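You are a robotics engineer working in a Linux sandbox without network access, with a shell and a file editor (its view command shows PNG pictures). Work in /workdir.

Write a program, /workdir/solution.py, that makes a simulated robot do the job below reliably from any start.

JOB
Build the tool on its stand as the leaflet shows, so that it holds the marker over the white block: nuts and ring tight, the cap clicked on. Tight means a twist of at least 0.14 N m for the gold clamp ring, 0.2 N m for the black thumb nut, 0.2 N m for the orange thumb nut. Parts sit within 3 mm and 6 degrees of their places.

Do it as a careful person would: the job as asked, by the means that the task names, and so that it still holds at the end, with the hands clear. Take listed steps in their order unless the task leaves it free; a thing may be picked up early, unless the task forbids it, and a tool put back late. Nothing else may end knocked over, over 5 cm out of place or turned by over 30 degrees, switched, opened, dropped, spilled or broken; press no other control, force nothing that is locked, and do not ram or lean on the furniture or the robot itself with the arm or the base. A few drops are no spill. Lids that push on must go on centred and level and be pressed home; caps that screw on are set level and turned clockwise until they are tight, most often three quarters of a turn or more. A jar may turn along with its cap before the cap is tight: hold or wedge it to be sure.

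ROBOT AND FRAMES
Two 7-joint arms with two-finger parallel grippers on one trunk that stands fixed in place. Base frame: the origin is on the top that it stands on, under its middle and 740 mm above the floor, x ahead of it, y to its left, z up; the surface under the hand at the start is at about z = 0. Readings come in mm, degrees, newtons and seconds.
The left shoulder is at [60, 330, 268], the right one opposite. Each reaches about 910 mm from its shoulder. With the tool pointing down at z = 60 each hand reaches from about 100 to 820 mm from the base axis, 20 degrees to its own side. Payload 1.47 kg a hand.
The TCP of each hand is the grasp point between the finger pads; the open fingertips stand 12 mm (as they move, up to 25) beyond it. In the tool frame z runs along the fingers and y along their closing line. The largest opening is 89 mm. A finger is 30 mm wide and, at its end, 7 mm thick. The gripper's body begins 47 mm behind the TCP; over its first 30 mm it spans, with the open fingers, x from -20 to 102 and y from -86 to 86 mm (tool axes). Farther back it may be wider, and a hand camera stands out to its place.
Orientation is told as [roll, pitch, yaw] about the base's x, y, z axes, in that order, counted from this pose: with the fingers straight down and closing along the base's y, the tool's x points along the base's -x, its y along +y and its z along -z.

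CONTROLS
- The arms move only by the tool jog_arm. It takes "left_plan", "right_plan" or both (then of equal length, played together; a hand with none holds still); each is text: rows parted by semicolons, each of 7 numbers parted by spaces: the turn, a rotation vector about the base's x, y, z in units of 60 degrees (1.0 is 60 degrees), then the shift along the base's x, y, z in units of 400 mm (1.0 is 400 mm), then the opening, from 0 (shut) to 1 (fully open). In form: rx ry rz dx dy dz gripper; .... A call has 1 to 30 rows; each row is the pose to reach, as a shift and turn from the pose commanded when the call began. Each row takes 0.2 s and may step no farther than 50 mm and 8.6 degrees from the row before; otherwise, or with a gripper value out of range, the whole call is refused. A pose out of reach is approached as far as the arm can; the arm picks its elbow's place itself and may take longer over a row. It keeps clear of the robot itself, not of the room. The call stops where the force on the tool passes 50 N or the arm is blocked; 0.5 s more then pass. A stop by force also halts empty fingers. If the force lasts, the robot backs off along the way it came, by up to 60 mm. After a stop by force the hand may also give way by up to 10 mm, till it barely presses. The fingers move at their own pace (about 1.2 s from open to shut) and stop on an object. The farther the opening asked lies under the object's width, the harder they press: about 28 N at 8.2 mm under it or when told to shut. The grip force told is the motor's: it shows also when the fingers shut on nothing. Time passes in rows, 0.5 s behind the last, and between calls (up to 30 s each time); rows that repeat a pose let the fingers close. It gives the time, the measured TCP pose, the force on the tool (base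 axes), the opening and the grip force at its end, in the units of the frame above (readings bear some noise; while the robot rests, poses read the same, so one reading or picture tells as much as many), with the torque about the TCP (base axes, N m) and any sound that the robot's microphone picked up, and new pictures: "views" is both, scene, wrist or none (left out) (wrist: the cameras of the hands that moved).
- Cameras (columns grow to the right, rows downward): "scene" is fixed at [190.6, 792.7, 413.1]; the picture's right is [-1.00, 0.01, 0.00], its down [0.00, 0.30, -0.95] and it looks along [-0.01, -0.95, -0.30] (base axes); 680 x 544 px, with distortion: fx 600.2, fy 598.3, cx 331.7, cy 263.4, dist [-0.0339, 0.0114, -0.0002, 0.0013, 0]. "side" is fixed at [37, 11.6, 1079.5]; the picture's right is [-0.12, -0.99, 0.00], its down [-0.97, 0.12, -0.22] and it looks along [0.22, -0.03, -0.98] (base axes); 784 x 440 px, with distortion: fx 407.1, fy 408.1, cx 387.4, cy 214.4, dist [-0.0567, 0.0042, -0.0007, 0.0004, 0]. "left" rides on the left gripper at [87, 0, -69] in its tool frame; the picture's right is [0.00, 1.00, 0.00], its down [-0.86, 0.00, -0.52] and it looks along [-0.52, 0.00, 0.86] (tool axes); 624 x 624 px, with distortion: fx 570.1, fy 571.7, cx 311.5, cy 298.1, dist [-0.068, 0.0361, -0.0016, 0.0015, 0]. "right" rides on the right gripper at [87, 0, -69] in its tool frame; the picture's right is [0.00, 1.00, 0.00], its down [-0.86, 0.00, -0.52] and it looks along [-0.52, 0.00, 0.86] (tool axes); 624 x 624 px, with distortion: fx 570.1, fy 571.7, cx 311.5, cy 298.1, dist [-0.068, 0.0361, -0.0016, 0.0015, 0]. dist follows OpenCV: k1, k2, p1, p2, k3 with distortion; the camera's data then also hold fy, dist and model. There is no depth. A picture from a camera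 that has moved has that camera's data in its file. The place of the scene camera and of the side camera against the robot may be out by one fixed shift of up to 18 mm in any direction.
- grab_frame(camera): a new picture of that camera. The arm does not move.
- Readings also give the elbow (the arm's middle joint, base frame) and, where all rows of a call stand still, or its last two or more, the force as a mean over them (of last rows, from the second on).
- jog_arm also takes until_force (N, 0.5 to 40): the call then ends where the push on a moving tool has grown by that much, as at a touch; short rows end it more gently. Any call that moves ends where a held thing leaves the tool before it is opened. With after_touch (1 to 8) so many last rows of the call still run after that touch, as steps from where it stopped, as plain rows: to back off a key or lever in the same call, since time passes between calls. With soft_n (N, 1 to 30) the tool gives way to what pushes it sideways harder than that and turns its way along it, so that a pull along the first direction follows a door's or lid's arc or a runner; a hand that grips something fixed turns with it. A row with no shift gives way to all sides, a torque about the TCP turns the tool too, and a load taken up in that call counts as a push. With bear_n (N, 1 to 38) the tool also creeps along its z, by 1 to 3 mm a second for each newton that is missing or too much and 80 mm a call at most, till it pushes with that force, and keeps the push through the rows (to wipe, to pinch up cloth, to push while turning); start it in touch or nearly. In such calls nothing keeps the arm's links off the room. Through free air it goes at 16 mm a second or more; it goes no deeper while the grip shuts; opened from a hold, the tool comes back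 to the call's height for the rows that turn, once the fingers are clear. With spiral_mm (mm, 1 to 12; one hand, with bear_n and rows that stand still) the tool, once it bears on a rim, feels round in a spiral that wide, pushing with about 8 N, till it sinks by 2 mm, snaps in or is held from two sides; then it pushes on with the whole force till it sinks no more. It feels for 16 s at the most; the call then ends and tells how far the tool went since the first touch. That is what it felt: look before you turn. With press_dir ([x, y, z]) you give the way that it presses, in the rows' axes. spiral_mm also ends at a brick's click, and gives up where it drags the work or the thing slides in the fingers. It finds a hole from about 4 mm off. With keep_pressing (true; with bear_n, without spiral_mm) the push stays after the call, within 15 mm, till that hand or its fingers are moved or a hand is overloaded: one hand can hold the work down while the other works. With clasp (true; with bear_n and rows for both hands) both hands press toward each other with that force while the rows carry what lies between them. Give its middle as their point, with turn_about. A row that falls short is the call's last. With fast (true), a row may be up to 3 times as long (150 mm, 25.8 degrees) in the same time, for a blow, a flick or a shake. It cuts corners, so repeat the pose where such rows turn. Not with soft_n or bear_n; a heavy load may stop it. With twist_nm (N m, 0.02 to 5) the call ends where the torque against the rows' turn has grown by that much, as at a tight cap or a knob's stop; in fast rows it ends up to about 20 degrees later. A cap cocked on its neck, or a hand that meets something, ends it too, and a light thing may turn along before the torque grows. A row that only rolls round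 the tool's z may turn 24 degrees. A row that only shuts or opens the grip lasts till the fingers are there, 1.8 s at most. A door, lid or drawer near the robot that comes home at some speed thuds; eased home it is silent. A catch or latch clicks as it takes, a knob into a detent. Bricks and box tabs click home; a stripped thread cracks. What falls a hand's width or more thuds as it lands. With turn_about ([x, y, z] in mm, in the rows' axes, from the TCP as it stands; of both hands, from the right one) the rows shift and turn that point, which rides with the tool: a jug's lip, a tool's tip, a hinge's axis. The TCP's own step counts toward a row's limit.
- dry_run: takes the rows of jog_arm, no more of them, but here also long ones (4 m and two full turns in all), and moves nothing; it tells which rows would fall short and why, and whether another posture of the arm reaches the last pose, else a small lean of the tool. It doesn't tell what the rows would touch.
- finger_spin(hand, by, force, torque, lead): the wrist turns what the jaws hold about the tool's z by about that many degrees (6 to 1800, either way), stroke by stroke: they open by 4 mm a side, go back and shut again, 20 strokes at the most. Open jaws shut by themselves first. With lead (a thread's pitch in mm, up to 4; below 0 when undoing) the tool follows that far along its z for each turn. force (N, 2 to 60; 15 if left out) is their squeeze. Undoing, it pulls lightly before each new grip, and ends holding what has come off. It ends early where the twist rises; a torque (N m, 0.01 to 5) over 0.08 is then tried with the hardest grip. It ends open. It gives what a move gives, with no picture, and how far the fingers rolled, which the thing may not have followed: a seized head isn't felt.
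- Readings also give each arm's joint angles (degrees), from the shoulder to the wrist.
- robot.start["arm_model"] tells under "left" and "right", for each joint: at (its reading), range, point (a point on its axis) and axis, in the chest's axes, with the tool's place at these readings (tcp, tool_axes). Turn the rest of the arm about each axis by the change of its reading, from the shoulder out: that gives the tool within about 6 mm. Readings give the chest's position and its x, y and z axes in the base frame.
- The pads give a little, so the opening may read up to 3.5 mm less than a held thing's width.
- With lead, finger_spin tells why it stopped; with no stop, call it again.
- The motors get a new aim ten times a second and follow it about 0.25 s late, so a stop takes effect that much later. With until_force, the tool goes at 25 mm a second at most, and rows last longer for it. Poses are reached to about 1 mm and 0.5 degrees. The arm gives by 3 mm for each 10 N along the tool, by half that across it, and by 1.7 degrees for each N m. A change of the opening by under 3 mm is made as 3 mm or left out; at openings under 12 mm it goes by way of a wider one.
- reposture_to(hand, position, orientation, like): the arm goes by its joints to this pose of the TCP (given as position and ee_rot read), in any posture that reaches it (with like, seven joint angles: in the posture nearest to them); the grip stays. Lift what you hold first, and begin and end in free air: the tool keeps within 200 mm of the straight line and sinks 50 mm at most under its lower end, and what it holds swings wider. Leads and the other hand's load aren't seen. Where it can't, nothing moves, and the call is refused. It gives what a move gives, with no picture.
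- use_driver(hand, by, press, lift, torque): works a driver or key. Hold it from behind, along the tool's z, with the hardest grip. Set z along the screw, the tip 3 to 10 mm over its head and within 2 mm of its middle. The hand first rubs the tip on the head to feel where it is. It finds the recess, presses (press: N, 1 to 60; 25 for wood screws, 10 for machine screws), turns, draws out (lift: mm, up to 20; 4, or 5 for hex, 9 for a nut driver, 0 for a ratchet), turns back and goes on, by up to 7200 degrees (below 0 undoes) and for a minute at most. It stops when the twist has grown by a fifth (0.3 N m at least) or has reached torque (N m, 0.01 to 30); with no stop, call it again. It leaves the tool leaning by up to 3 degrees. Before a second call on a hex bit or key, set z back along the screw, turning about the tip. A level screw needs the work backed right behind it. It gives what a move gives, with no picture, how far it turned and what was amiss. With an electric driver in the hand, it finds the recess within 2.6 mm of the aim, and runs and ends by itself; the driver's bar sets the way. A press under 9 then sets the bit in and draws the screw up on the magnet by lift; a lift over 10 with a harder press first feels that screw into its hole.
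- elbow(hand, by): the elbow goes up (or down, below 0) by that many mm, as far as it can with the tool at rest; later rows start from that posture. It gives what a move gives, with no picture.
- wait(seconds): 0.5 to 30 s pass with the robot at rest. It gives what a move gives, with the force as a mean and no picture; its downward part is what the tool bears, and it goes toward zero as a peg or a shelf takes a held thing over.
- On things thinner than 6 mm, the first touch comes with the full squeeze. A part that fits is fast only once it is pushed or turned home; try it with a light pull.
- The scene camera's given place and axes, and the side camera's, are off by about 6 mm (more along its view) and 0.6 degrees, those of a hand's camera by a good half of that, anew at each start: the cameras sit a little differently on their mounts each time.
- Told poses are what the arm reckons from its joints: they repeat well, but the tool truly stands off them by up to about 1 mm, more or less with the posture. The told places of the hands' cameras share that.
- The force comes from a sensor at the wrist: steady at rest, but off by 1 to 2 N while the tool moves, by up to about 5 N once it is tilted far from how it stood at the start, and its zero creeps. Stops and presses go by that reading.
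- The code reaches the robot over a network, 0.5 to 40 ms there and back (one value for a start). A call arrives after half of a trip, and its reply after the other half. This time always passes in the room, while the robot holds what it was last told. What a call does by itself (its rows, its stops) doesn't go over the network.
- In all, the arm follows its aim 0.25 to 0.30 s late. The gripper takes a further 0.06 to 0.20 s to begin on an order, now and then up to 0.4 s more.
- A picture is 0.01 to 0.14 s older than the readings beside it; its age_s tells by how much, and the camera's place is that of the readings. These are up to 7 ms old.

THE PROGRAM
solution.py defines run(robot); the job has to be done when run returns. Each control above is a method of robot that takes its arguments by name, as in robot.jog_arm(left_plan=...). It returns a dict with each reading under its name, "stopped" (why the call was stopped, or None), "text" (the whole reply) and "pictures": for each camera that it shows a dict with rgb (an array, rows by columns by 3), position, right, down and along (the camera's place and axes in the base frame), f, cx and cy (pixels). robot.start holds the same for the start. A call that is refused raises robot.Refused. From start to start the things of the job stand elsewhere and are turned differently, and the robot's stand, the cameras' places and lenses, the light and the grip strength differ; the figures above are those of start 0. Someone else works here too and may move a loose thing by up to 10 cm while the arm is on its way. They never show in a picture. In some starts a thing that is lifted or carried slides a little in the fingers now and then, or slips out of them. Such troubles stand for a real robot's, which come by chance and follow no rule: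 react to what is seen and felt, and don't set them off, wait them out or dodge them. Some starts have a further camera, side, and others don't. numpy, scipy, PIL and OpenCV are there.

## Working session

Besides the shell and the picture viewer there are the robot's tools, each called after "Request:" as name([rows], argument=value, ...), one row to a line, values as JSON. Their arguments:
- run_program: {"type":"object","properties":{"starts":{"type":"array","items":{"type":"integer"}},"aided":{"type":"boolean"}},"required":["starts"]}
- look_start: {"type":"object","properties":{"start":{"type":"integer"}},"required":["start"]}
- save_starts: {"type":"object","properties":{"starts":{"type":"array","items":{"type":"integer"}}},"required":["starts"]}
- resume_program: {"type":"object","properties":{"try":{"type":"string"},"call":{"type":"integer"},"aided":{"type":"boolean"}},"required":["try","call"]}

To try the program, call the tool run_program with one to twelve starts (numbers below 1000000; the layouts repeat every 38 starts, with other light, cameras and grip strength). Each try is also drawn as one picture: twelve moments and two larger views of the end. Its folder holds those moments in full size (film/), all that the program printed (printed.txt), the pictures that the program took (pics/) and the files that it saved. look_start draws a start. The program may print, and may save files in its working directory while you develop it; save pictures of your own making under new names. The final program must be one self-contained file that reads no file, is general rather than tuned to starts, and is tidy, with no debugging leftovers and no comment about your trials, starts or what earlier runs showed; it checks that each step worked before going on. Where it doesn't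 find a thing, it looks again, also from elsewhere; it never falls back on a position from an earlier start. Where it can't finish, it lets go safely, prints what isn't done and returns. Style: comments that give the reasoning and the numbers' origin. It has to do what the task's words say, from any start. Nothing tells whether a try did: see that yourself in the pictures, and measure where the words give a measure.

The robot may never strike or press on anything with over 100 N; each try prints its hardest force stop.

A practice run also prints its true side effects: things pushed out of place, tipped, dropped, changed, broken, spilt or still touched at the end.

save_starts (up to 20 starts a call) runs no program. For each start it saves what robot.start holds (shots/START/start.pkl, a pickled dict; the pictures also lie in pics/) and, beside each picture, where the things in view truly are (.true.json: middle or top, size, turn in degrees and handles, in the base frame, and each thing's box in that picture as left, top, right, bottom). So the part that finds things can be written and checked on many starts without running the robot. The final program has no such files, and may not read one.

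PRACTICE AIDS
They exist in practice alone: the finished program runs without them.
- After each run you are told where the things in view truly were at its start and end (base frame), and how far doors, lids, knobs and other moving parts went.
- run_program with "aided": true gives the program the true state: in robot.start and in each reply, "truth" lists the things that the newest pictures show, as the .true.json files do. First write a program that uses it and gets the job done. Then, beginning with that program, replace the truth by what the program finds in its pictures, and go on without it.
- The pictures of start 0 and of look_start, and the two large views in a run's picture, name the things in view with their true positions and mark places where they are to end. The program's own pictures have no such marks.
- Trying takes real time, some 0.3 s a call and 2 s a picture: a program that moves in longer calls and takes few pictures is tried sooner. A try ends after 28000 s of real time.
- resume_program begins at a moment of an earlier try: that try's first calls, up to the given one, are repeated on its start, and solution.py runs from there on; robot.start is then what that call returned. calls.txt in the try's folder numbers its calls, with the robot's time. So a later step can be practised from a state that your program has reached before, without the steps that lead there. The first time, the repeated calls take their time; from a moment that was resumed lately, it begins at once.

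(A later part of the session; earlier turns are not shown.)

```bash
cd /workdir; ls; wc -l src/*.py dev/*.py; cat src/a_head.py src/b_shapes.py
```

```text
dev
pics
runs
shots
solution.py
src
start0
view
   129 src/a_head.py
   329 src/b_shapes.py
   335 src/c_vision.py
   106 src/d_arm.py
   301 src/e_hand.py
   176 src/f_survey.py
   146 src/g_plan.py
   271 src/h_job.py
    57 dev/ba.py
    37 dev/base.py
   133 dev/dims.py
    10 dev/e1.py
    55 dev/e2.py
    22 dev/e3.py
    16 dev/e4.py
    15 dev/e5.py
    31 dev/fake.py
    46 dev/fing.py
    17 dev/grip.py
    63 dev/hooks.py
    21 dev/leaf.py
    33 dev/lib.py
     8 dev/mk.py
    13 dev/mont.py
    19 dev/r1.py
    20 dev/room.py
    28 dev/s1.py
    14 dev/sf.py
     8 dev/show.py
    21 dev/t1.py
    21 dev/t2.py
    19 dev/t3.py
     4 dev/t4.py
    15 dev/t5.py
    24 dev/t6.py
     8 dev/t7.py
    21 dev/t8.py
    51 dev/tri.py
    67 dev/vis0.py
  2710 total
"""Build the marker tool on its test stand, in the leaflet's order.

The hand cameras find every part by fitting a wire model of it to the edges in
their pictures. Each part is picked from above, measured again in the fingers,
set on its place with a watch on the force, and then checked in a picture.

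Units are mm, degrees and newtons. A pose is a 4 x 4 matrix. The sizes of the
parts, the gripper and the furniture were measured in close hand-camera
pictures taken from several sides.
"""
import collections
import functools
import itertools

import cv2
import numpy as np
from scipy import fft
from scipy.spatial import ConvexHull, cKDTree
from scipy.spatial.transform import Rotation


class Trouble(Exception):
    """A move or a check went wrong; the step may be tried again."""


# ---------------------------------------------------------------- geometry

def pose(x=0.0, y=0.0, z=0.0, yaw=0.0, pitch=0.0, roll=0.0):
    T = np.eye(4)
    T[:3, :3] = Rotation.from_euler("xyz", [roll, pitch, yaw], degrees=True).as_matrix()
    T[:3, 3] = x, y, z
    return T


def inverse(T):
    out = np.eye(4)
    out[:3, :3] = T[:3, :3].T
    out[:3, 3] = -T[:3, :3].T @ T[:3, 3]
    return out


def carry(T, points):
    return np.asarray(points, float) @ T[:3, :3].T + T[:3, 3]


def shifted(T, x=0.0, y=0.0, z=0.0):
    """T moved along the base's axes."""
    out = T.copy()
    out[:3, 3] += x, y, z
    return out


def twisted(T, twist, centre):
    """T turned about a point by twist[3:] (a rotation vector in radians) and moved by twist[:3]."""
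    step = np.eye(4)
    step[:3, :3] = Rotation.from_rotvec(twist[3:]).as_matrix()
    step[:3, 3] = centre - step[:3, :3] @ centre + twist[:3]
    return step @ T


def turned(T, yaw, centre):
    """T turned about the upright through a point."""
    return twisted(T, np.array([0, 0, 0, 0, 0, np.radians(yaw)]), np.asarray(centre, float))


def turn_between(A, B):
    """The rotation vector (degrees, base axes) that takes A's axes to B's."""
    return Rotation.from_matrix(B[:3, :3] @ A[:3, :3].T).as_rotvec(degrees=True)


def yaw_of(T):
    return np.degrees(np.arctan2(T[1, 0], T[0, 0]))


def tilt_of(T):
    return np.degrees(np.arccos(np.clip(T[2, 2], -1, 1)))


def wrap(angle, period=360.0):
    return (angle + period / 2) % period - period / 2


def norm(v):
    return np.linalg.norm(v, axis=-1)


def rectangle(x0, x1, y0, y1, z):
    return np.array([(x0, y0, z), (x1, y0, z), (x1, y1, z), (x0, y1, z)], float)


def hoop(r, z, count=16):
    a = np.arange(count) * 2 * np.pi / count
    return np.c_[r * np.cos(a), r * np.sin(a), np.full(count, z)]


def skin_of(corners, gap):
    """Points all over the convex hull of some corners, about a gap apart."""
    points = []
    for triangle in corners[ConvexHull(corners).simplices]:
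        count = int(norm(triangle - np.roll(triangle, 1, 0)).max() / gap) + 1
        i, j = np.triu_indices(count + 1)
        points.append(np.c_[i, j - i, count - j] / count @ triangle)
    points = np.concatenate(points)
    return np.r_[corners, points[np.unique((points / gap).round(), axis=0, return_index=True)[1]]]


def faces_of(corners):
    """The planes (outward normal, offset) of the convex hull of some points."""
    return np.unique(ConvexHull(corners).equations.round(4), axis=0)


def blocked(solids, points, eye, slack=0.3):
    """Which points are hidden from the eye by convex solids, each shrunk by the slack."""
    hidden = np.zeros(len(points), bool)
    for faces in solids:
        height = points @ faces[:, :3].T + faces[:, 3] + slack
        rate = (eye - points) @ faces[:, :3].T
        at = -height / np.where(rate == 0, 1e-9, rate)
        hidden |= np.where(rate >= 0, at, 1).min(1) > np.where(rate < 0, at, 0).max(1).clip(0)
    return hidden


DOWN = pose(pitch=180)      # the tool's axes with the fingers straight down


def tool_pose(point, yaw, pitch=0.0):
    """Fingers down at a point; yaw is the way the hand's camera faces."""
    return pose(*point, yaw=yaw, pitch=pitch) @ DOWN


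# ---------------------------------------------------------------- wire models

class Shape:
    """A rigid thing in its own frame: points along its edges, and convex solids that hide them.

    Every point has a tangent and a weight. A point with a radius lies on a
    cylinder's axis and stands for the cylinder's outline, wherever the eye is.
    """

    def __init__(self, gap=1.5):
        self.gap = gap
        self.rows = np.zeros((0, 8))
        self.corners = []

    def line(self, a, b, weight=1.0, radius=0.0):
        a, b = np.array(a, float), np.array(b, float)
        count = max(2, round(norm(b - a) / self.gap))
        rows = np.tile(np.r_[a, (b - a) / norm(b - a), radius, weight], (count, 1))
        rows[:, :3] += np.outer(np.arange(1, count + 1) / (count + 1), b - a)
        self.rows = np.r_[self.rows, rows]

    def loop(self, points, weight=1.0):
        for a, b in zip(points, np.roll(points, -1, 0)):
            self.line(a, b, weight)

    def circle(self, x, y, z, r, weight=1.0):
        a = np.linspace(0, 2 * np.pi, max(24, round(2 * np.pi * r / self.gap)), endpoint=False)
        zero = 0 * a
        self.rows = np.r_[self.rows, np.c_[x + r * np.cos(a), y + r * np.sin(a), z + zero,
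                                           -np.sin(a), np.cos(a), zero, zero, weight + zero]]

    def box(self, x0, x1, y0, y1, z0, z1, foot=0.3):
        """The foot counts less, as the shadow on the table blurs it."""
        low, high = rectangle(x0, x1, y0, y1, z0), rectangle(x0, x1, y0, y1, z1)
        self.loop(low, foot)
        self.loop(high)
        for a, b in zip(low, high):
            self.line(a, b)
        self.corners.append(np.r_[low, high])

    def cylinder(self, x, y, r, z0, z1, top=1.0, foot=0.3, side=1.0):
        for sign in (-1, 1):
            self.line((x, y, z0), (x, y, z1), side, sign * r)
        self.circle(x, y, z0, r, foot)
        self.circle(x, y, z1, r, top)
        self.corners.append(np.r_[hoop(r, z0), hoop(r, z1)] + (x, y, 0))

    def pin(self, x, y, r, z0, z1):
        """A stud or rod: its end tapers over 2.5 mm to half its width."""
        self.cylinder(x, y, r, z0, z1 - 2.5, top=0, foot=0)
        self.circle(x, y, z1, r / 2, 0.3)

    def edges(self):
        return self.rows[self.rows[:, 7] > 0]

    def solids(self):
        return [faces_of(c) for c in self.corners]

    def skin(self):
        return np.concatenate([skin_of(c, 2.5 * self.gap) for c in self.corners])

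    def bounds(self):
        """The box round each solid, as its lowest and highest corner."""
        return np.array([(c.min(0), c.max(0)) for c in self.corners])

    def middle(self):
        return (self.bounds.min((0, 1)) + self.bounds.max((0, 1))) / 2

    def outline(self, eye):
        """The edge points as they appear from an eye given in the shape's frame."""
        point, tangent, radius = self.edges[:, :3], self.edges[:, 3:6], self.edges[:, 6]
        across = eye - point
        across -= tangent * (across * tangent).sum(1)[:, None]
        distance = np.maximum(norm(across), np.abs(radius) + 1)
        across /= distance[:, None]
        sine = np.abs(radius) / distance
        return (point + (radius * np.sqrt(1 - sine ** 2))[:, None] * np.cross(tangent, across)
                + (np.abs(radius) * sine)[:, None] * across)


STUDS = (-115.0, -60.0)     # along the stand, whose x runs from the studs to the peg
STUD_TOP = 107.0
PEG = 85.0
PLATE_TOP = 12.0


def stand_shape():
    s = Shape(2.5)
    s.box(-154.3, 154.3, -59.2, 59.2, 0, PLATE_TOP, foot=0)
    s.loop(rectangle(-45, 45, -53, -37, PLATE_TOP + 0.2), 1.5)       # the label
    for x, y in itertools.product((-144, 144), (-49, 49)):
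        s.circle(x, y, PLATE_TOP + 0.5, 4.5, 0.3)                   # the screws
    for x in STUDS:
        s.cylinder(x, 0, 2.7, PLATE_TOP, 92, top=0, foot=0, side=0.5)
        s.pin(x, 0, 2.9, 92, STUD_TOP)
    s.box(PEG - 8, PEG + 8, -6, 6, PLATE_TOP, 18)
    return s


def rack_shape():
    s = Shape(2.5)
    s.box(-115, 115, -29.9, 29.9, 0, 20, foot=0)
    s.cylinder(90, 0, 13.9, 20, 60)                                  # the marker's cup
    return s


def easel_shape():
    """The leaflet, 428 mm wide, leans back at 60 degrees on a foot 190 mm deep."""
    s = Shape(4)
    sheet = np.array([(0, -214, 3), (0, 214, 3), (150, 214, 265), (150, -214, 265)], float)
    s.loop(sheet)
    s.corners.append(np.r_[sheet, sheet + (0, 0, 5), rectangle(0, 190, -214, 214, 0)])
    return s


def spool_shape():
    s = Shape(4)
    s.cylinder(0, 0, 100, 0, 70, side=0)
    return s


def trunk_shape():
    """The robot's fixed parts: the camera mast, which leans back, and a column under each shoulder."""
    s = Shape(3)
    s.cylinder(0, 0, 48, 0, 100)
    s.box(-118, 76, -27, 27, 100, 124)
    s.corners.append(np.r_[hoop(20, 124), hoop(20, 900) - (215, 0, 0)])
    for y in (-330, 330):
        s.cylinder(60, y, 64, 0, 14)
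        s.cylinder(60, y, 49, 14, 315)
    return s


def walls_shape():
    """From the stand's middle, in the base's axes: the back wall is 460 mm on, the side wall 915 mm right."""
    s = Shape(12)
    s.box(445, 446, -900, 900, 0, 800)
    s.box(-700, 445, -901, -900, 0, 800)
    return s


def mount_shape():
    s = Shape()
    s.cylinder(0, 0, 27.8, 0, 9.9, top=0.5, foot=0.5)
    s.cylinder(0, 0, 24.5, 20, 24.3, foot=0)
    s.box(-11.05, 11.05, -8.05, 8.05, 24.3, 33.2, foot=0.5)          # the key for the block
    return s


def block_shape():
    """Its ends slope, and its top is a wave across the width; two stripes lie near the +x end."""
    s = Shape(2)
    profile = [(-27, 30.2), (-20, 32.2), (-13.5, 35.2), (-7, 38.2), (0, 40.2), (7, 40.2),
               (13.5, 38.9), (20, 37.5), (27, 37)]
    ends = [np.array([(sign * (45 - 0.255 * z), y, z) for y, z in [(-27, 0)] + profile + [(27, 0)]])
            for sign in (-1, 1)]
    for end in ends:
        for k in range(len(end) - 1):
            s.line(end[k], end[k + 1], 1.0 if k in (0, len(end) - 2) else 0.3)
        s.line(end[0], end[-1], 0.6)
    for k in (0, 1, -2, -1):
        s.line(ends[0][k], ends[1][k], 0.6 if k in (0, -1) else 1.0)
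    s.corners.append(np.concatenate([end[[0, 1, 6, -2, -1]] for end in ends]))
    return s


def post_shape():
    """A 25 mm profile with a slot in each face and a bore."""
    s = Shape(1.2)
    for quarter, y in itertools.product(range(4), (-1, 1)):
        T = pose(yaw=90 * quarter)
        for a, b, weight in (((12.45, 3 * y, 75), (12.45, 11.4 * y, 75), 1),
                             ((12.45, 3 * y, 0), (12.45, 11.4 * y, 0), 0.3),
                             ((7.15, 0, 75), (7.15, 2.6 * y, 75), 1),
                             ((7.15, 2.9 * y, 75), (10.2, 5.6 * y, 75), 1),
                             ((12.45, 3 * y, 0), (12.45, 3 * y, 75), 0.25),
                             ((12.45, 11.4 * y, 0), (12.45, 11.4 * y, 75), 0.25)):
            s.line(*carry(T, [a, b]), weight)
    s.circle(0, 0, 75, 3.15)
    s.corners.append(np.r_[rectangle(-12.45, 12.45, -11.4, 11.4, 0), rectangle(-11.4, 11.4, -12.45, 12.45, 0),
                           rectangle(-12.45, 12.45, -11.4, 11.4, 75), rectangle(-11.4, 11.4, -12.45, 12.45, 75)])
    return s


BAR_HOLES = (-84.6, -29.6)  # along the body, whose x runs from the bar to the foot
ROD_HOLE = (78.4, 14.0)
COLUMN_STUD = 57.4


def body_shape():
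    s = Shape(2)
    s.box(-101.4, -10.9, -16.85, 16.85, 0, 13.8)                     # bar
    s.box(64.3, 101.3, -23.9, 23.9, 0, 23.8)                         # foot
    s.box(50.6, 64.3, -11.4, 11.4, 0, 88.8)                          # column
    s.pin(COLUMN_STUD, 0, 2.95, 88.8, 108)
    for x in BAR_HOLES:
        s.circle(x, 0, 13.8, 3.3)
    for y in (-1, 1):
        s.circle(ROD_HOLE[0], y * ROD_HOLE[1], 23.8, 3.1)
        s.line((-10.9, 8.85 * y, 14.9), (50.6, 8.85 * y, 69.4))      # strut
        s.line((0, 8.85 * y, 1.9), (50.6, 8.85 * y, 46.7))
    s.corners.append(np.array([(x, y, z) for y in (-8.85, 8.85)
                               for x, z in ((-10.9, 0), (-10.9, 14.9), (50.6, 69.4), (50.6, 46.7), (-2, 0))]))
    return s


def nut_shape():
    s = Shape(1.2)
    s.cylinder(0, 0, 12.9, 5, 14.3, foot=0.15)
    s.circle(0, 0, 15, 3.2, 1.5)
    s.corners.append(np.r_[rectangle(-6, 6, -6, 6, 0), rectangle(-6, 6, -6, 6, 4)])
    return s


def ring_shape():
    s = Shape(1.2)
    s.cylinder(0, 0, 13.4, 0.5, 14, top=0, foot=0.15, side=0.5)
    s.circle(0, 0, 15.2, 13.0)
    s.circle(0, 0, 15.2, 6.2, 1.5)
    return s


CARRIAGE_HOLES = -25.7
HOLDER = 23.3


def carriage_shape():
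    s = Shape()
    s.box(-36.5, -13.9, -23.85, 23.85, 0, 29.7)                      # sliding block
    s.box(-13.9, 14, -8.8, 8.8, 0, 25.5)                             # arm
    s.cylinder(HOLDER, 0, 13, 0, 29.9)
    s.cylinder(HOLDER, 0, 9.45, 29.9, 36)                            # the thread for the ring
    s.circle(HOLDER, 0, 36, 7.05)
    for y in (-1, 1):
        s.circle(CARRIAGE_HOLES, y * ROD_HOLE[1], 29.7, 3.3)
    return s


def plate_shape():
    s = Shape()
    s.box(-22, 22, -24, 24, 0, 11.9)
    for x, y in ((-11, 0), (10, -14), (10, 14)):
        s.circle(x, y, 11.9, 3.35)
    return s


def rod_shape():
    s = Shape()
    s.pin(0, 0, 3, 2.5, 95)
    s.circle(0, 0, 0, 1.5, 0.3)
    return s


def spring_shape():
    s = Shape()
    s.cylinder(0, 0, 5.2, 0, 34, top=0.5, foot=0.5)
    return s


def marker_shape():
    """From the tip up: nib, cone, barrel with its collar, and the red end that takes the cap."""
    s = Shape()
    s.cylinder(0, 0, 5.5, 0, 37, top=0, foot=0, side=0)
    s.cylinder(0, 0, 6.85, 37, 40, top=0.5, foot=0.5)
    s.cylinder(0, 0, 6.1, 40, 97, foot=0)
    s.cylinder(0, 0, 5.1, 97, 121, top=0, foot=0)
    s.circle(0, 0, 122, 4.8)
    return s


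def cap_shape():
    s = Shape()
    s.cylinder(0, 0, 7.3, 0, 47.5, top=0, foot=1)
    s.circle(0, 0, 49, 6.4)
    return s


SHAPES = {"stand": stand_shape(), "rack": rack_shape(), "easel": easel_shape(), "spool": spool_shape(),
          "trunk": trunk_shape(), "walls": walls_shape(), "mount": mount_shape(),
          "block": block_shape(), "post": post_shape(), "body": body_shape(), "black nut": nut_shape(),
          "orange nut": nut_shape(), "ring": ring_shape(), "carriage": carriage_shape(),
          "plate": plate_shape(), "rod": rod_shape(), "spring": spring_shape(), "marker": marker_shape(),
          "cap": cap_shape()}

FULL_OPENING = 88.8


def fingertip(opening):
    """How far the tips stand beyond the TCP: each finger swings on a 55 mm link."""
    return np.sqrt(55 ** 2 - (opening / 2 - 9) ** 2) - 30


def open_fingers_shape():
    """The outline of the fully open fingers against the table, in the tool frame."""
    s = Shape(0.6)
    for y in (-1, 1):
        s.line((-15.55, 44.9 * y, -12), (-15.55, 44.9 * y, 9))       # the pad's far edge
        s.line((-12, 44.9 * y, 11.95), (12, 44.9 * y, 11.95))        # the pad's end
        s.line((15, 46.4 * y, 11.03), (15, 50.4 * y, 11.03), 3)      # the finger's end
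        s.line((15, 52.06 * y, 6), (15, 52.06 * y, 11))              # its outer edge
    s.middle = np.zeros(3)
    return s


OPEN_FINGERS = open_fingers_shape()


def hand_boxes(opening):
    """Boxes (lowest and highest corner, tool frame) round the gripper; the first two are the pads."""
    half, tip = opening / 2, fingertip(opening)
    finger = [((-15.5, half, tip - 41), (15.5, half + 6.5, tip)),
              ((-10, half + 6.5, tip - 41), (10, half + 14, tip - 7)),
              ((-15, min(half + 2, 30), -47), (15, half + 22, tip - 39)),
              ((-9, half + 10, -75), (9, 54 + 0.39 * opening, tip - 56))]
    boxes = []
    for low, high in finger:
        boxes += [(low, high), ((low[0], -high[1], low[2]), (high[0], -low[1], high[2]))]
    return np.array(boxes + [((-22, -53, -80), (31, 53, -47)),       # palm
                             ((-38, -53, -230), (38, 53, -80)),      # housing and flange
                             ((-57, -18, -121), (-30, 18, -81)),     # box on the far side
                             ((38, -8, -128), (80, 8, -85)),         # stalk
                             ((73, -16, -101), (112, 16, -64))], float)      # camera
```

```bash
cd /workdir; cat src/c_vision.py
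```

```text
# ---------------------------------------------------------------- pictures

# The hand camera's told place in the tool frame; its columns are right, down and along.
CAMERA = np.array([[0, -0.85514, -0.5184, 87], [1, 0, 0, 0], [0, -0.5184, 0.85514, -69], [0, 0, 0, 1.0]])


class View:
    """A hand camera's picture. hand.mount corrects the camera's told place."""

    def __init__(self, picture, hand, opening):
        self.hand, self.opening = hand, opening
        self.rgb = np.asarray(picture["rgb"])
        self.told = np.eye(4)
        self.told[:3, :3] = Rotation.from_matrix(
            np.c_[picture["right"], picture["down"], picture["along"]]).as_matrix()
        self.told[:3, 3] = picture["position"]
        self.tool = self.told @ inverse(CAMERA)
        self.focal = np.array([picture["f"], picture.get("fy", picture["f"])])
        self.centre = np.array([picture["cx"], picture["cy"]])
        self.dist = np.array(picture.get("dist", np.zeros(5)))
        self.size = np.array(self.rgb.shape[1::-1])

    @property
    def camera(self):
        return self.told @ self.hand.mount

    @property
    def eye(self):
        return self.camera[:3, 3]

    def project(self, points):
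        """Pixels and depths of base-frame points; what is behind or far aside lands off the picture."""
        local = carry(inverse(self.camera), points)
        depth = local[..., 2]
        x, y = (np.clip(local[..., k] / np.maximum(depth, 1), -0.9, 0.9) for k in (0, 1))
        k1, k2, p1, p2 = self.dist[:4]
        r2 = x * x + y * y
        radial = 1 + k1 * r2 + k2 * r2 * r2
        bent = np.stack([x * radial + 2 * p1 * x * y + p2 * (r2 + 2 * x * x),
                         y * radial + p1 * (r2 + 2 * y * y) + 2 * p2 * x * y], -1)
        return np.where(depth[..., None] > 10, bent * self.focal + self.centre, -500), depth

    def inside(self, pixels, border=6):
        return ((pixels > border) & (pixels < self.size - 1 - border)).all(-1)

    def fingers(self):
        """The fingers as solids in the tool frame, a little oversize."""
        grow = np.array([[-1.0, -0.7, -1.0], [1.0, 0.7, 1.0]])
        return [faces_of(list(itertools.product(*(box + grow).T))) for box in hand_boxes(self.opening)[:6]]

    def behind_fingers(self, points):
        to_tool = inverse(self.tool)
        return blocked(self.fingers, carry(to_tool, points), carry(to_tool, self.eye), 0)

    def open_mask(self):
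        """1 where the picture shows the room, 0 on the fingers and just beside them."""
        mask = np.ones(self.rgb.shape[:2], np.uint8)
        for box in hand_boxes(self.opening)[:6]:
            corners = carry(self.tool, list(itertools.product(*box.T)))
            cv2.fillConvexPoly(mask, cv2.convexHull(self.project(corners)[0].astype(np.int32)), 0)
        return cv2.erode(mask, np.ones((25, 25), np.uint8))

    def smooth(self):
        return cv2.GaussianBlur(self.rgb.astype(np.float32), (0, 0), 0.8)

    def slopes(self):
        """Colour steps per pixel across and down, in units of the picture's own grain."""
        slopes = [cv2.Sobel(self.smooth, cv2.CV_32F, dx, 1 - dx) / 8 for dx in (1, 0)]
        grain = max(float(np.median(norm(slopes[0][::3, ::3]))), 0.7)
        return [s / grain for s in slopes]

    def table_colour(self):
        """The table is the large bluish area."""
        pixels = self.smooth[::6, ::6].reshape(-1, 3)
        blueness = (pixels[:, 2] - pixels[:, 0]) / (pixels.sum(1) + 60)
        return np.median(pixels[blueness >= np.percentile(blueness, 70)], 0)

    def colours(self, points):
        """The colours at those of the points that are in the picture."""
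        pixels = self.project(points)[0]
        column, row = pixels[self.inside(pixels, 1)].round().astype(int).T
        return self.smooth[row, column]

    def edge_offsets(self, pixels, normals, reach):
        """For each pixel, how far along its normal the likeliest edge lies, and how clear it is (0 to 1)."""
        steps = np.arange(-reach - 0.5, reach + 0.75, 0.5)
        along = np.c_[-normals[:, 1], normals[:, 0]]
        rise = sideways = 0
        for aside in (-1.5, 0, 1.5):
            grid = (pixels[:, None] + steps[:, None] * normals[:, None] + aside * along[:, None]).astype(np.float32)
            dx, dy = (cv2.remap(s, grid, None, cv2.INTER_CUBIC) / 3 for s in self.slopes)
            rise = rise + dx * normals[:, None, :1] + dy * normals[:, None, 1:]
            sideways = sideways + dx * along[:, None, :1] + dy * along[:, None, 1:]
        rise, sideways = norm(rise), norm(sideways)
        inner = rise[:, 1:-1]
        peaks = (inner >= rise[:, :-2]) & (inner > rise[:, 2:]) & (sideways[:, 1:-1] < 0.5 * inner + 0.7)
        merit = peaks * np.sqrt(inner) * np.exp(-0.75 * (steps[1:-1] / reach) ** 2)
        row, best = np.arange(len(pixels)), merit.argmax(1)
        before, peak, after = (rise[row, best + k] for k in range(3))
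        found = merit[row, best] > 0
        offset = steps[best + 1] + 0.25 * (before - after) / np.minimum(before - 2 * peak + after, -1e-6)
        return np.where(found, offset, 0), found * np.clip((peak - 1.3) / 3, 0, 1)


class Sight:
    """The edges of a shape that a view can show, when the shape stands about at the pose T.

    others are (shape, pose) pairs that may stand in the way.
    """

    def __init__(self, view, shape, T, others=()):
        self.view = view
        points = shape.outline(carry(inverse(T), view.eye))
        world = carry(T, points)
        pixels, depth = view.project(world)
        free = ~blocked(shape.solids, points, carry(inverse(T), view.eye))
        keep = free & view.inside(pixels)
        if shape is not OPEN_FINGERS:
            keep[keep] = ~view.behind_fingers(world[keep])
        for other, there in others:
            back = inverse(there)
            keep[keep] = ~blocked(other.solids, carry(back, world[keep]), carry(back, view.eye), -0.7)
        # An edge counts by its length in the picture, up to 2.5 pixels for each point.
        step = norm(view.project(world + 0.1 * shape.edges[:, 3:6] @ T[:3, :3].T)[0] - pixels) * 10
        keep &= step > 0.25 * view.focal[0] / np.maximum(depth, 1)
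        self.points, self.tangents = points[keep], shape.edges[keep, 3:6]
        self.weight = (shape.edges[:, 7] * np.minimum(step * shape.gap / 2.5, 1))[keep]
        self.share = shape.edges[keep, 7].sum() / max(shape.edges[free, 7].sum(), 1e-9)

    def measure(self, T, reach):
        world = carry(T, self.points)
        pixels, depth = self.view.project(world)
        tangent = self.view.project(world + 0.1 * self.tangents @ T[:3, :3].T)[0] - pixels
        normals = np.c_[-tangent[:, 1], tangent[:, 0]] / np.maximum(norm(tangent), 1e-9)[:, None]
        return (world, pixels, depth, normals) + self.view.edge_offsets(pixels, normals, reach)

    def equations(self, T, centre, reach):
        """Normal equations for the twist about the centre that lays the edges on the picture's."""
        if len(self.points) < 6:
            return np.zeros((6, 6)), np.zeros(6)
        world, pixels, depth, normals, offset, clear = self.measure(T, reach)
        view = self.view
        scaled = normals * view.focal
        push = np.c_[scaled, -(normals * (pixels - view.centre)).sum(1)] / depth[:, None] @ view.camera[:3, :3].T
        jacobian = np.c_[push, np.cross(world - centre, push)]
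        weight = self.weight * clear / (1 + (offset / (0.4 * reach)) ** 2) ** 2
        return jacobian.T @ (jacobian * weight[:, None]), jacobian.T @ (weight * offset)

    def backing(self, T, reach=2):
        """The weight of those edges that the picture bears out."""
        if len(self.points) < 6:
            return 0.0
        offset, clear = self.measure(T, reach)[4:]
        return float(self.weight @ (np.minimum(2 * clear, 1) * (np.abs(offset) < 0.6 * reach)))

    def support(self, T):
        return self.backing(T) / (self.weight.sum() + 1e-9)


ON_TABLE = (20, 20, 0.01, 0.005, 0.005, 20)      # how far a standing thing's pose is free: mm, then degrees


def fit(view, shape, T, free=ON_TABLE, reaches=(6, 4, 3, 2, 2), others=(), axes=None, riders=()):
    """Lay the shape on the edges in the view. Returns its pose and the edges' support (0 to 1).

    free is the spread expected about T, in the base's axes or in the given ones. The search
    along each edge's normal narrows by the reaches (pixels). riders are (shape, pose) pairs
    that move with the shape.
    """
    centre = carry(T, shape.middle)
    frame = np.kron(np.eye(2), np.eye(3) if axes is None else axes[:3, :3])
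    prior = frame @ np.diag(np.r_[free[:3], np.radians(free[3:])] ** -2.0) @ frame.T
    group, moved, sights = [(shape, T), *riders], np.zeros(6), []
    for turn, reach in enumerate(reaches):
        if turn % 2 == 0:
            sights = [Sight(view, *member, [*others, *group[:k], *group[k + 1:]]) for k, member in enumerate(group)]
        for _ in range(2):
            A, b = prior.copy(), -prior @ moved
            for sight, (_, at) in zip(sights, group):
                more_A, more_b = sight.equations(at, centre + moved[:3], reach)
                A, b = A + more_A, b + more_b
            step = np.linalg.solve(A, b)
            group = [(member, twisted(at, step, centre + moved[:3])) for member, at in group]
            moved += step
    supports = [sight.support(at) for sight, (_, at) in zip(sights, group)]
    return group[0][1], float(np.average(supports, weights=[sight.weight.sum() + 1e-9 for sight in sights]))


def edge_field(image, blur):
    """Edge directions as complex numbers of twice their angle: length 1 on a clear edge, 0 on none."""
    image = cv2.GaussianBlur(np.sqrt(image + 8), (0, 0), 0.7)
    dx, dy = cv2.Sobel(image, cv2.CV_32F, 1, 0), cv2.Sobel(image, cv2.CV_32F, 0, 1)
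    real, imaginary = (dx * dx - dy * dy).sum(2), 2 * (dx * dy).sum(2)
    power = np.hypot(real, imaginary)
    # Only the crest of an edge counts, so that a strong edge is no wider than a faint one.
    scale = 1 / (cv2.dilate(power, np.ones((3, 3), np.uint8)) + max(12 * np.median(power[power > 0]), 1.5))
    return cv2.GaussianBlur(real * scale, (0, 0), blur) + 1j * cv2.GaussianBlur(imaginary * scale, (0, 0), blur)


# For the search, each kind's top face: its height, the grid's pitch, and the turns to try.
TOP_FACES = {"stand": (12, 3.0, np.arange(-111, -68, 1.5)), "rack": (20, 2.5, np.arange(-150, -29, 2.5)),
             "easel": (3, 3.0, np.arange(-12, 13, 1.5)), "spool": (70, 4.0, [0]),
             "mount": (24.3, 1.5, [0]), "block": (35, 2.0, np.arange(0, 180, 6)),
             "post": (75, 1.0, np.arange(0, 90, 9)), "body": (13.8, 2.0, np.arange(0, 180, 4)),
             "black nut": (14.5, 1.0, [0]), "orange nut": (14.5, 1.0, [0]), "ring": (15, 1.0, [0]),
             "carriage": (29.7, 1.5, np.arange(0, 360, 7.5)), "plate": (11.9, 1.5, np.arange(0, 90, 6))}
# The turns that look alike to that search; the whole model then tells them apart.
LOOK_ALIKE = {"mount": range(0, 180, 20), "block": (0, 180), "body": (0, 180), "plate": (0, 90, 180, 270)}


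def top_face(kind):
    """The level edges of the top face, about their own middle; and that middle."""
    edges = SHAPES[kind].edges
    slack = 6 if kind == "block" else 1
    edges = edges[(np.abs(edges[:, 2] - TOP_FACES[kind][0]) < slack) & (np.abs(edges[:, 5]) < 0.5)]
    if kind == "mount":
        edges = edges[norm(edges[:, :2]) > 20]
    middle = (edges[:, :2].min(0) + edges[:, :2].max(0)) / 2
    return edges[:, :2] - middle, np.arctan2(edges[:, 4], edges[:, 3]), middle


def candidates(view, kind, around, radius, count):
    """The likeliest poses of a standing thing: its top face is slid over a plan of the picture."""
    height, pitch, yaws = TOP_FACES[kind]
    points, angles, middle = top_face(kind)
    size = fft.next_fast_len(int(2 * (radius + norm(points).max() + norm(middle)) / pitch))
    axis = (np.arange(size) - size // 2) * pitch
    x, y = np.meshgrid(around[0] + axis, around[1] + axis)
    pixels, depth = view.project(np.stack([x, y, np.full_like(x, height)], -1))
    pixels = pixels.astype(np.float32)
    valid = cv2.remap(view.open_mask, pixels, None, cv2.INTER_NEAREST) * (depth < 750)
    if valid.sum() < 50:
        return []
    coarse = pitch * view.focal[0] / np.median(depth[valid > 0])
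    source = cv2.GaussianBlur(view.smooth, (0, 0), 0.35 * coarse) if coarse > 1.3 else view.smooth
    plan = cv2.remap(source, pixels, None, cv2.INTER_LINEAR, borderMode=cv2.BORDER_REPLICATE)
    field = edge_field(plan * valid[..., None].astype(np.float32), 0.9)
    spectrum = fft.fft2((field * cv2.erode(valid, np.ones((9, 9), np.uint8))).astype(np.complex64))
    best, best_yaw = np.full((size, size), -1, np.float32), np.zeros((size, size))
    for yaw in yaws:
        column, row = (points @ pose(yaw=yaw)[:2, :2].T / pitch).round().astype(int).T
        stamp = np.zeros((size, size), np.complex64)
        np.add.at(stamp, (row, column), -np.exp(2j * (angles + np.radians(yaw))) / len(points))
        score = fft.ifft2(spectrum * fft.fft2(stamp).conj()).real
        best_yaw[score > best] = yaw
        best = np.maximum(best, score)
    apart = 2 * int(9 / pitch) + 1
    peak = (best == cv2.dilate(best, np.ones((apart, apart), np.uint8))) & (best > 0.13)
    rows, columns = np.nonzero(peak & (np.hypot(x - around[0], y - around[1]) < radius + norm(middle)))
    order = np.argsort(-best[rows, columns])[:count]
    return [[pose(x[r, c], y[r, c], 0, best_yaw[r, c] + alike) @ pose(*-middle) for alike in LOOK_ALIKE.get(kind, (0,))]
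            for r, c in zip(rows[order], columns[order])]


def patch(x0, x1, y0, y1, z):
    return np.array([(x, y, z) for x in np.linspace(x0, x1, 5) for y in np.linspace(y0, y1, 5)])


# Spots on each kind that show its own colour from above.
SWATCHES = {"stand": patch(-30, 60, -25, 45, 12), "rack": patch(-105, 60, 15, 25, 20), "mount": hoop(19, 24.3),
            "easel": patch(3, 5, -200, 200, 10), "spool": hoop(70, 70),
            "block": patch(-25, 10, -15, 15, 38), "post": hoop(5.3, 75), "body": patch(-75, -40, -12, 12, 13.8),
            "black nut": hoop(8, 15), "orange nut": hoop(8, 15), "ring": hoop(9.6, 15),
            "carriage": patch(-33, -18, -7, 7, 29.7), "plate": patch(-3, 18, -8, 8, 11.9)}


def right_colour(view, kind, T):
    """Whether the thing's colour fits its kind. Shares of red, green and blue bear any light."""
    colours = view.colours(carry(T, SWATCHES[kind]))
    if len(colours) < 5:
        return False
    red, green, blue = colour = np.median(colours, 0) + 3
    light = colour.sum() / view.table_colour.sum()
    warm = np.log(red / blue) - np.log(view.table_colour[0] / view.table_colour[2])
    if kind == "orange nut":
        return red > 1.55 * green and red > 2 * blue
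    if kind == "ring":
        return green > 1.5 * blue and 0.95 * green < red < 1.55 * green
    if kind == "plate":
        return green > 1.35 * red and green > blue
    if kind == "rack":
        return red > 1.1 * green > 1.2 * blue
    grey = colour.max() < 1.45 * colour.min() and warm > 0.08
    return grey and (light < 0.75 if kind in ("black nut", "mount", "spool") else light > 0.45)


def striped_end(view, T):
    """How much redder the block is near its +x end than near the other."""
    def redness(sign):
        colours = view.colours(carry(T, [(sign * x, y, 39) for x in np.arange(16, 29) for y in (-8, 0, 8)]))
        return np.mean(colours[:, 0] / (colours[:, 1] + 5)) if len(colours) else 1.0
    return redness(1) - redness(-1)


def ends_on_table(view, T):
    """Whether paper gives way to table at each lower corner of the easel that is in view, and one is."""
    def blueness(x, y, z):
        points = carry(T, [(x, y, z)])
        colours = view.colours(points[~view.behind_fingers(points)]) + 3
        return np.log(colours[0, 2] / colours[0, 0] * view.table_colour[0] / view.table_colour[2]) if len(colours) else None
    corners = [(blueness(5, 200 * side, 12), blueness(12, 232 * side, 0)) for side in (-1, 1)]
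    return (any(None not in corner for corner in corners)
            and all((paper is None or paper < -0.1) and (table is None or table > -0.12) for paper, table in corners))


def search(view, kind, around, radius, count=4, others=()):
    """The standing things of one kind in a view, best first, as (support, pose)."""
    shape, found = SHAPES[kind], []
    for turns in candidates(view, kind, around, radius, count):
        if not any(right_colour(view, kind, T) for T in turns):
            continue
        if kind == "block":
            turns = [max(turns, key=lambda T: striped_end(view, T))]
        if kind == "easel":     # only its lower edge was matched, and that slides along itself
            slides = [turns[0] @ pose(y=y) for y in range(-240, 241, 8)]
            turns = sorted((T for T in slides if ends_on_table(view, T)),
                           key=lambda T: -Sight(view, shape, T).backing(T, 5))[:2]
            if not turns:
                continue
        # The search is good to about 3 mm, which is more pixels in a near picture.
        reach = int(np.clip(3 * view.focal[0] / norm(turns[0][:3, 3] - view.eye), 4, 10))
        tries = [fit(view, shape, T, reaches=(reach, 3), others=others) for T in turns]
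        T, support = fit(view, shape, max(tries, key=lambda t: t[1])[0], reaches=(3, 2, 2), others=others)
        if kind == "block" and striped_end(view, T) < 0.08:
            continue
        if right_colour(view, kind, T):
            found.append((support * min(1.0, 0.4 + Sight(view, shape, T).share), T))
    return sorted(found, key=lambda f: -f[0])
```

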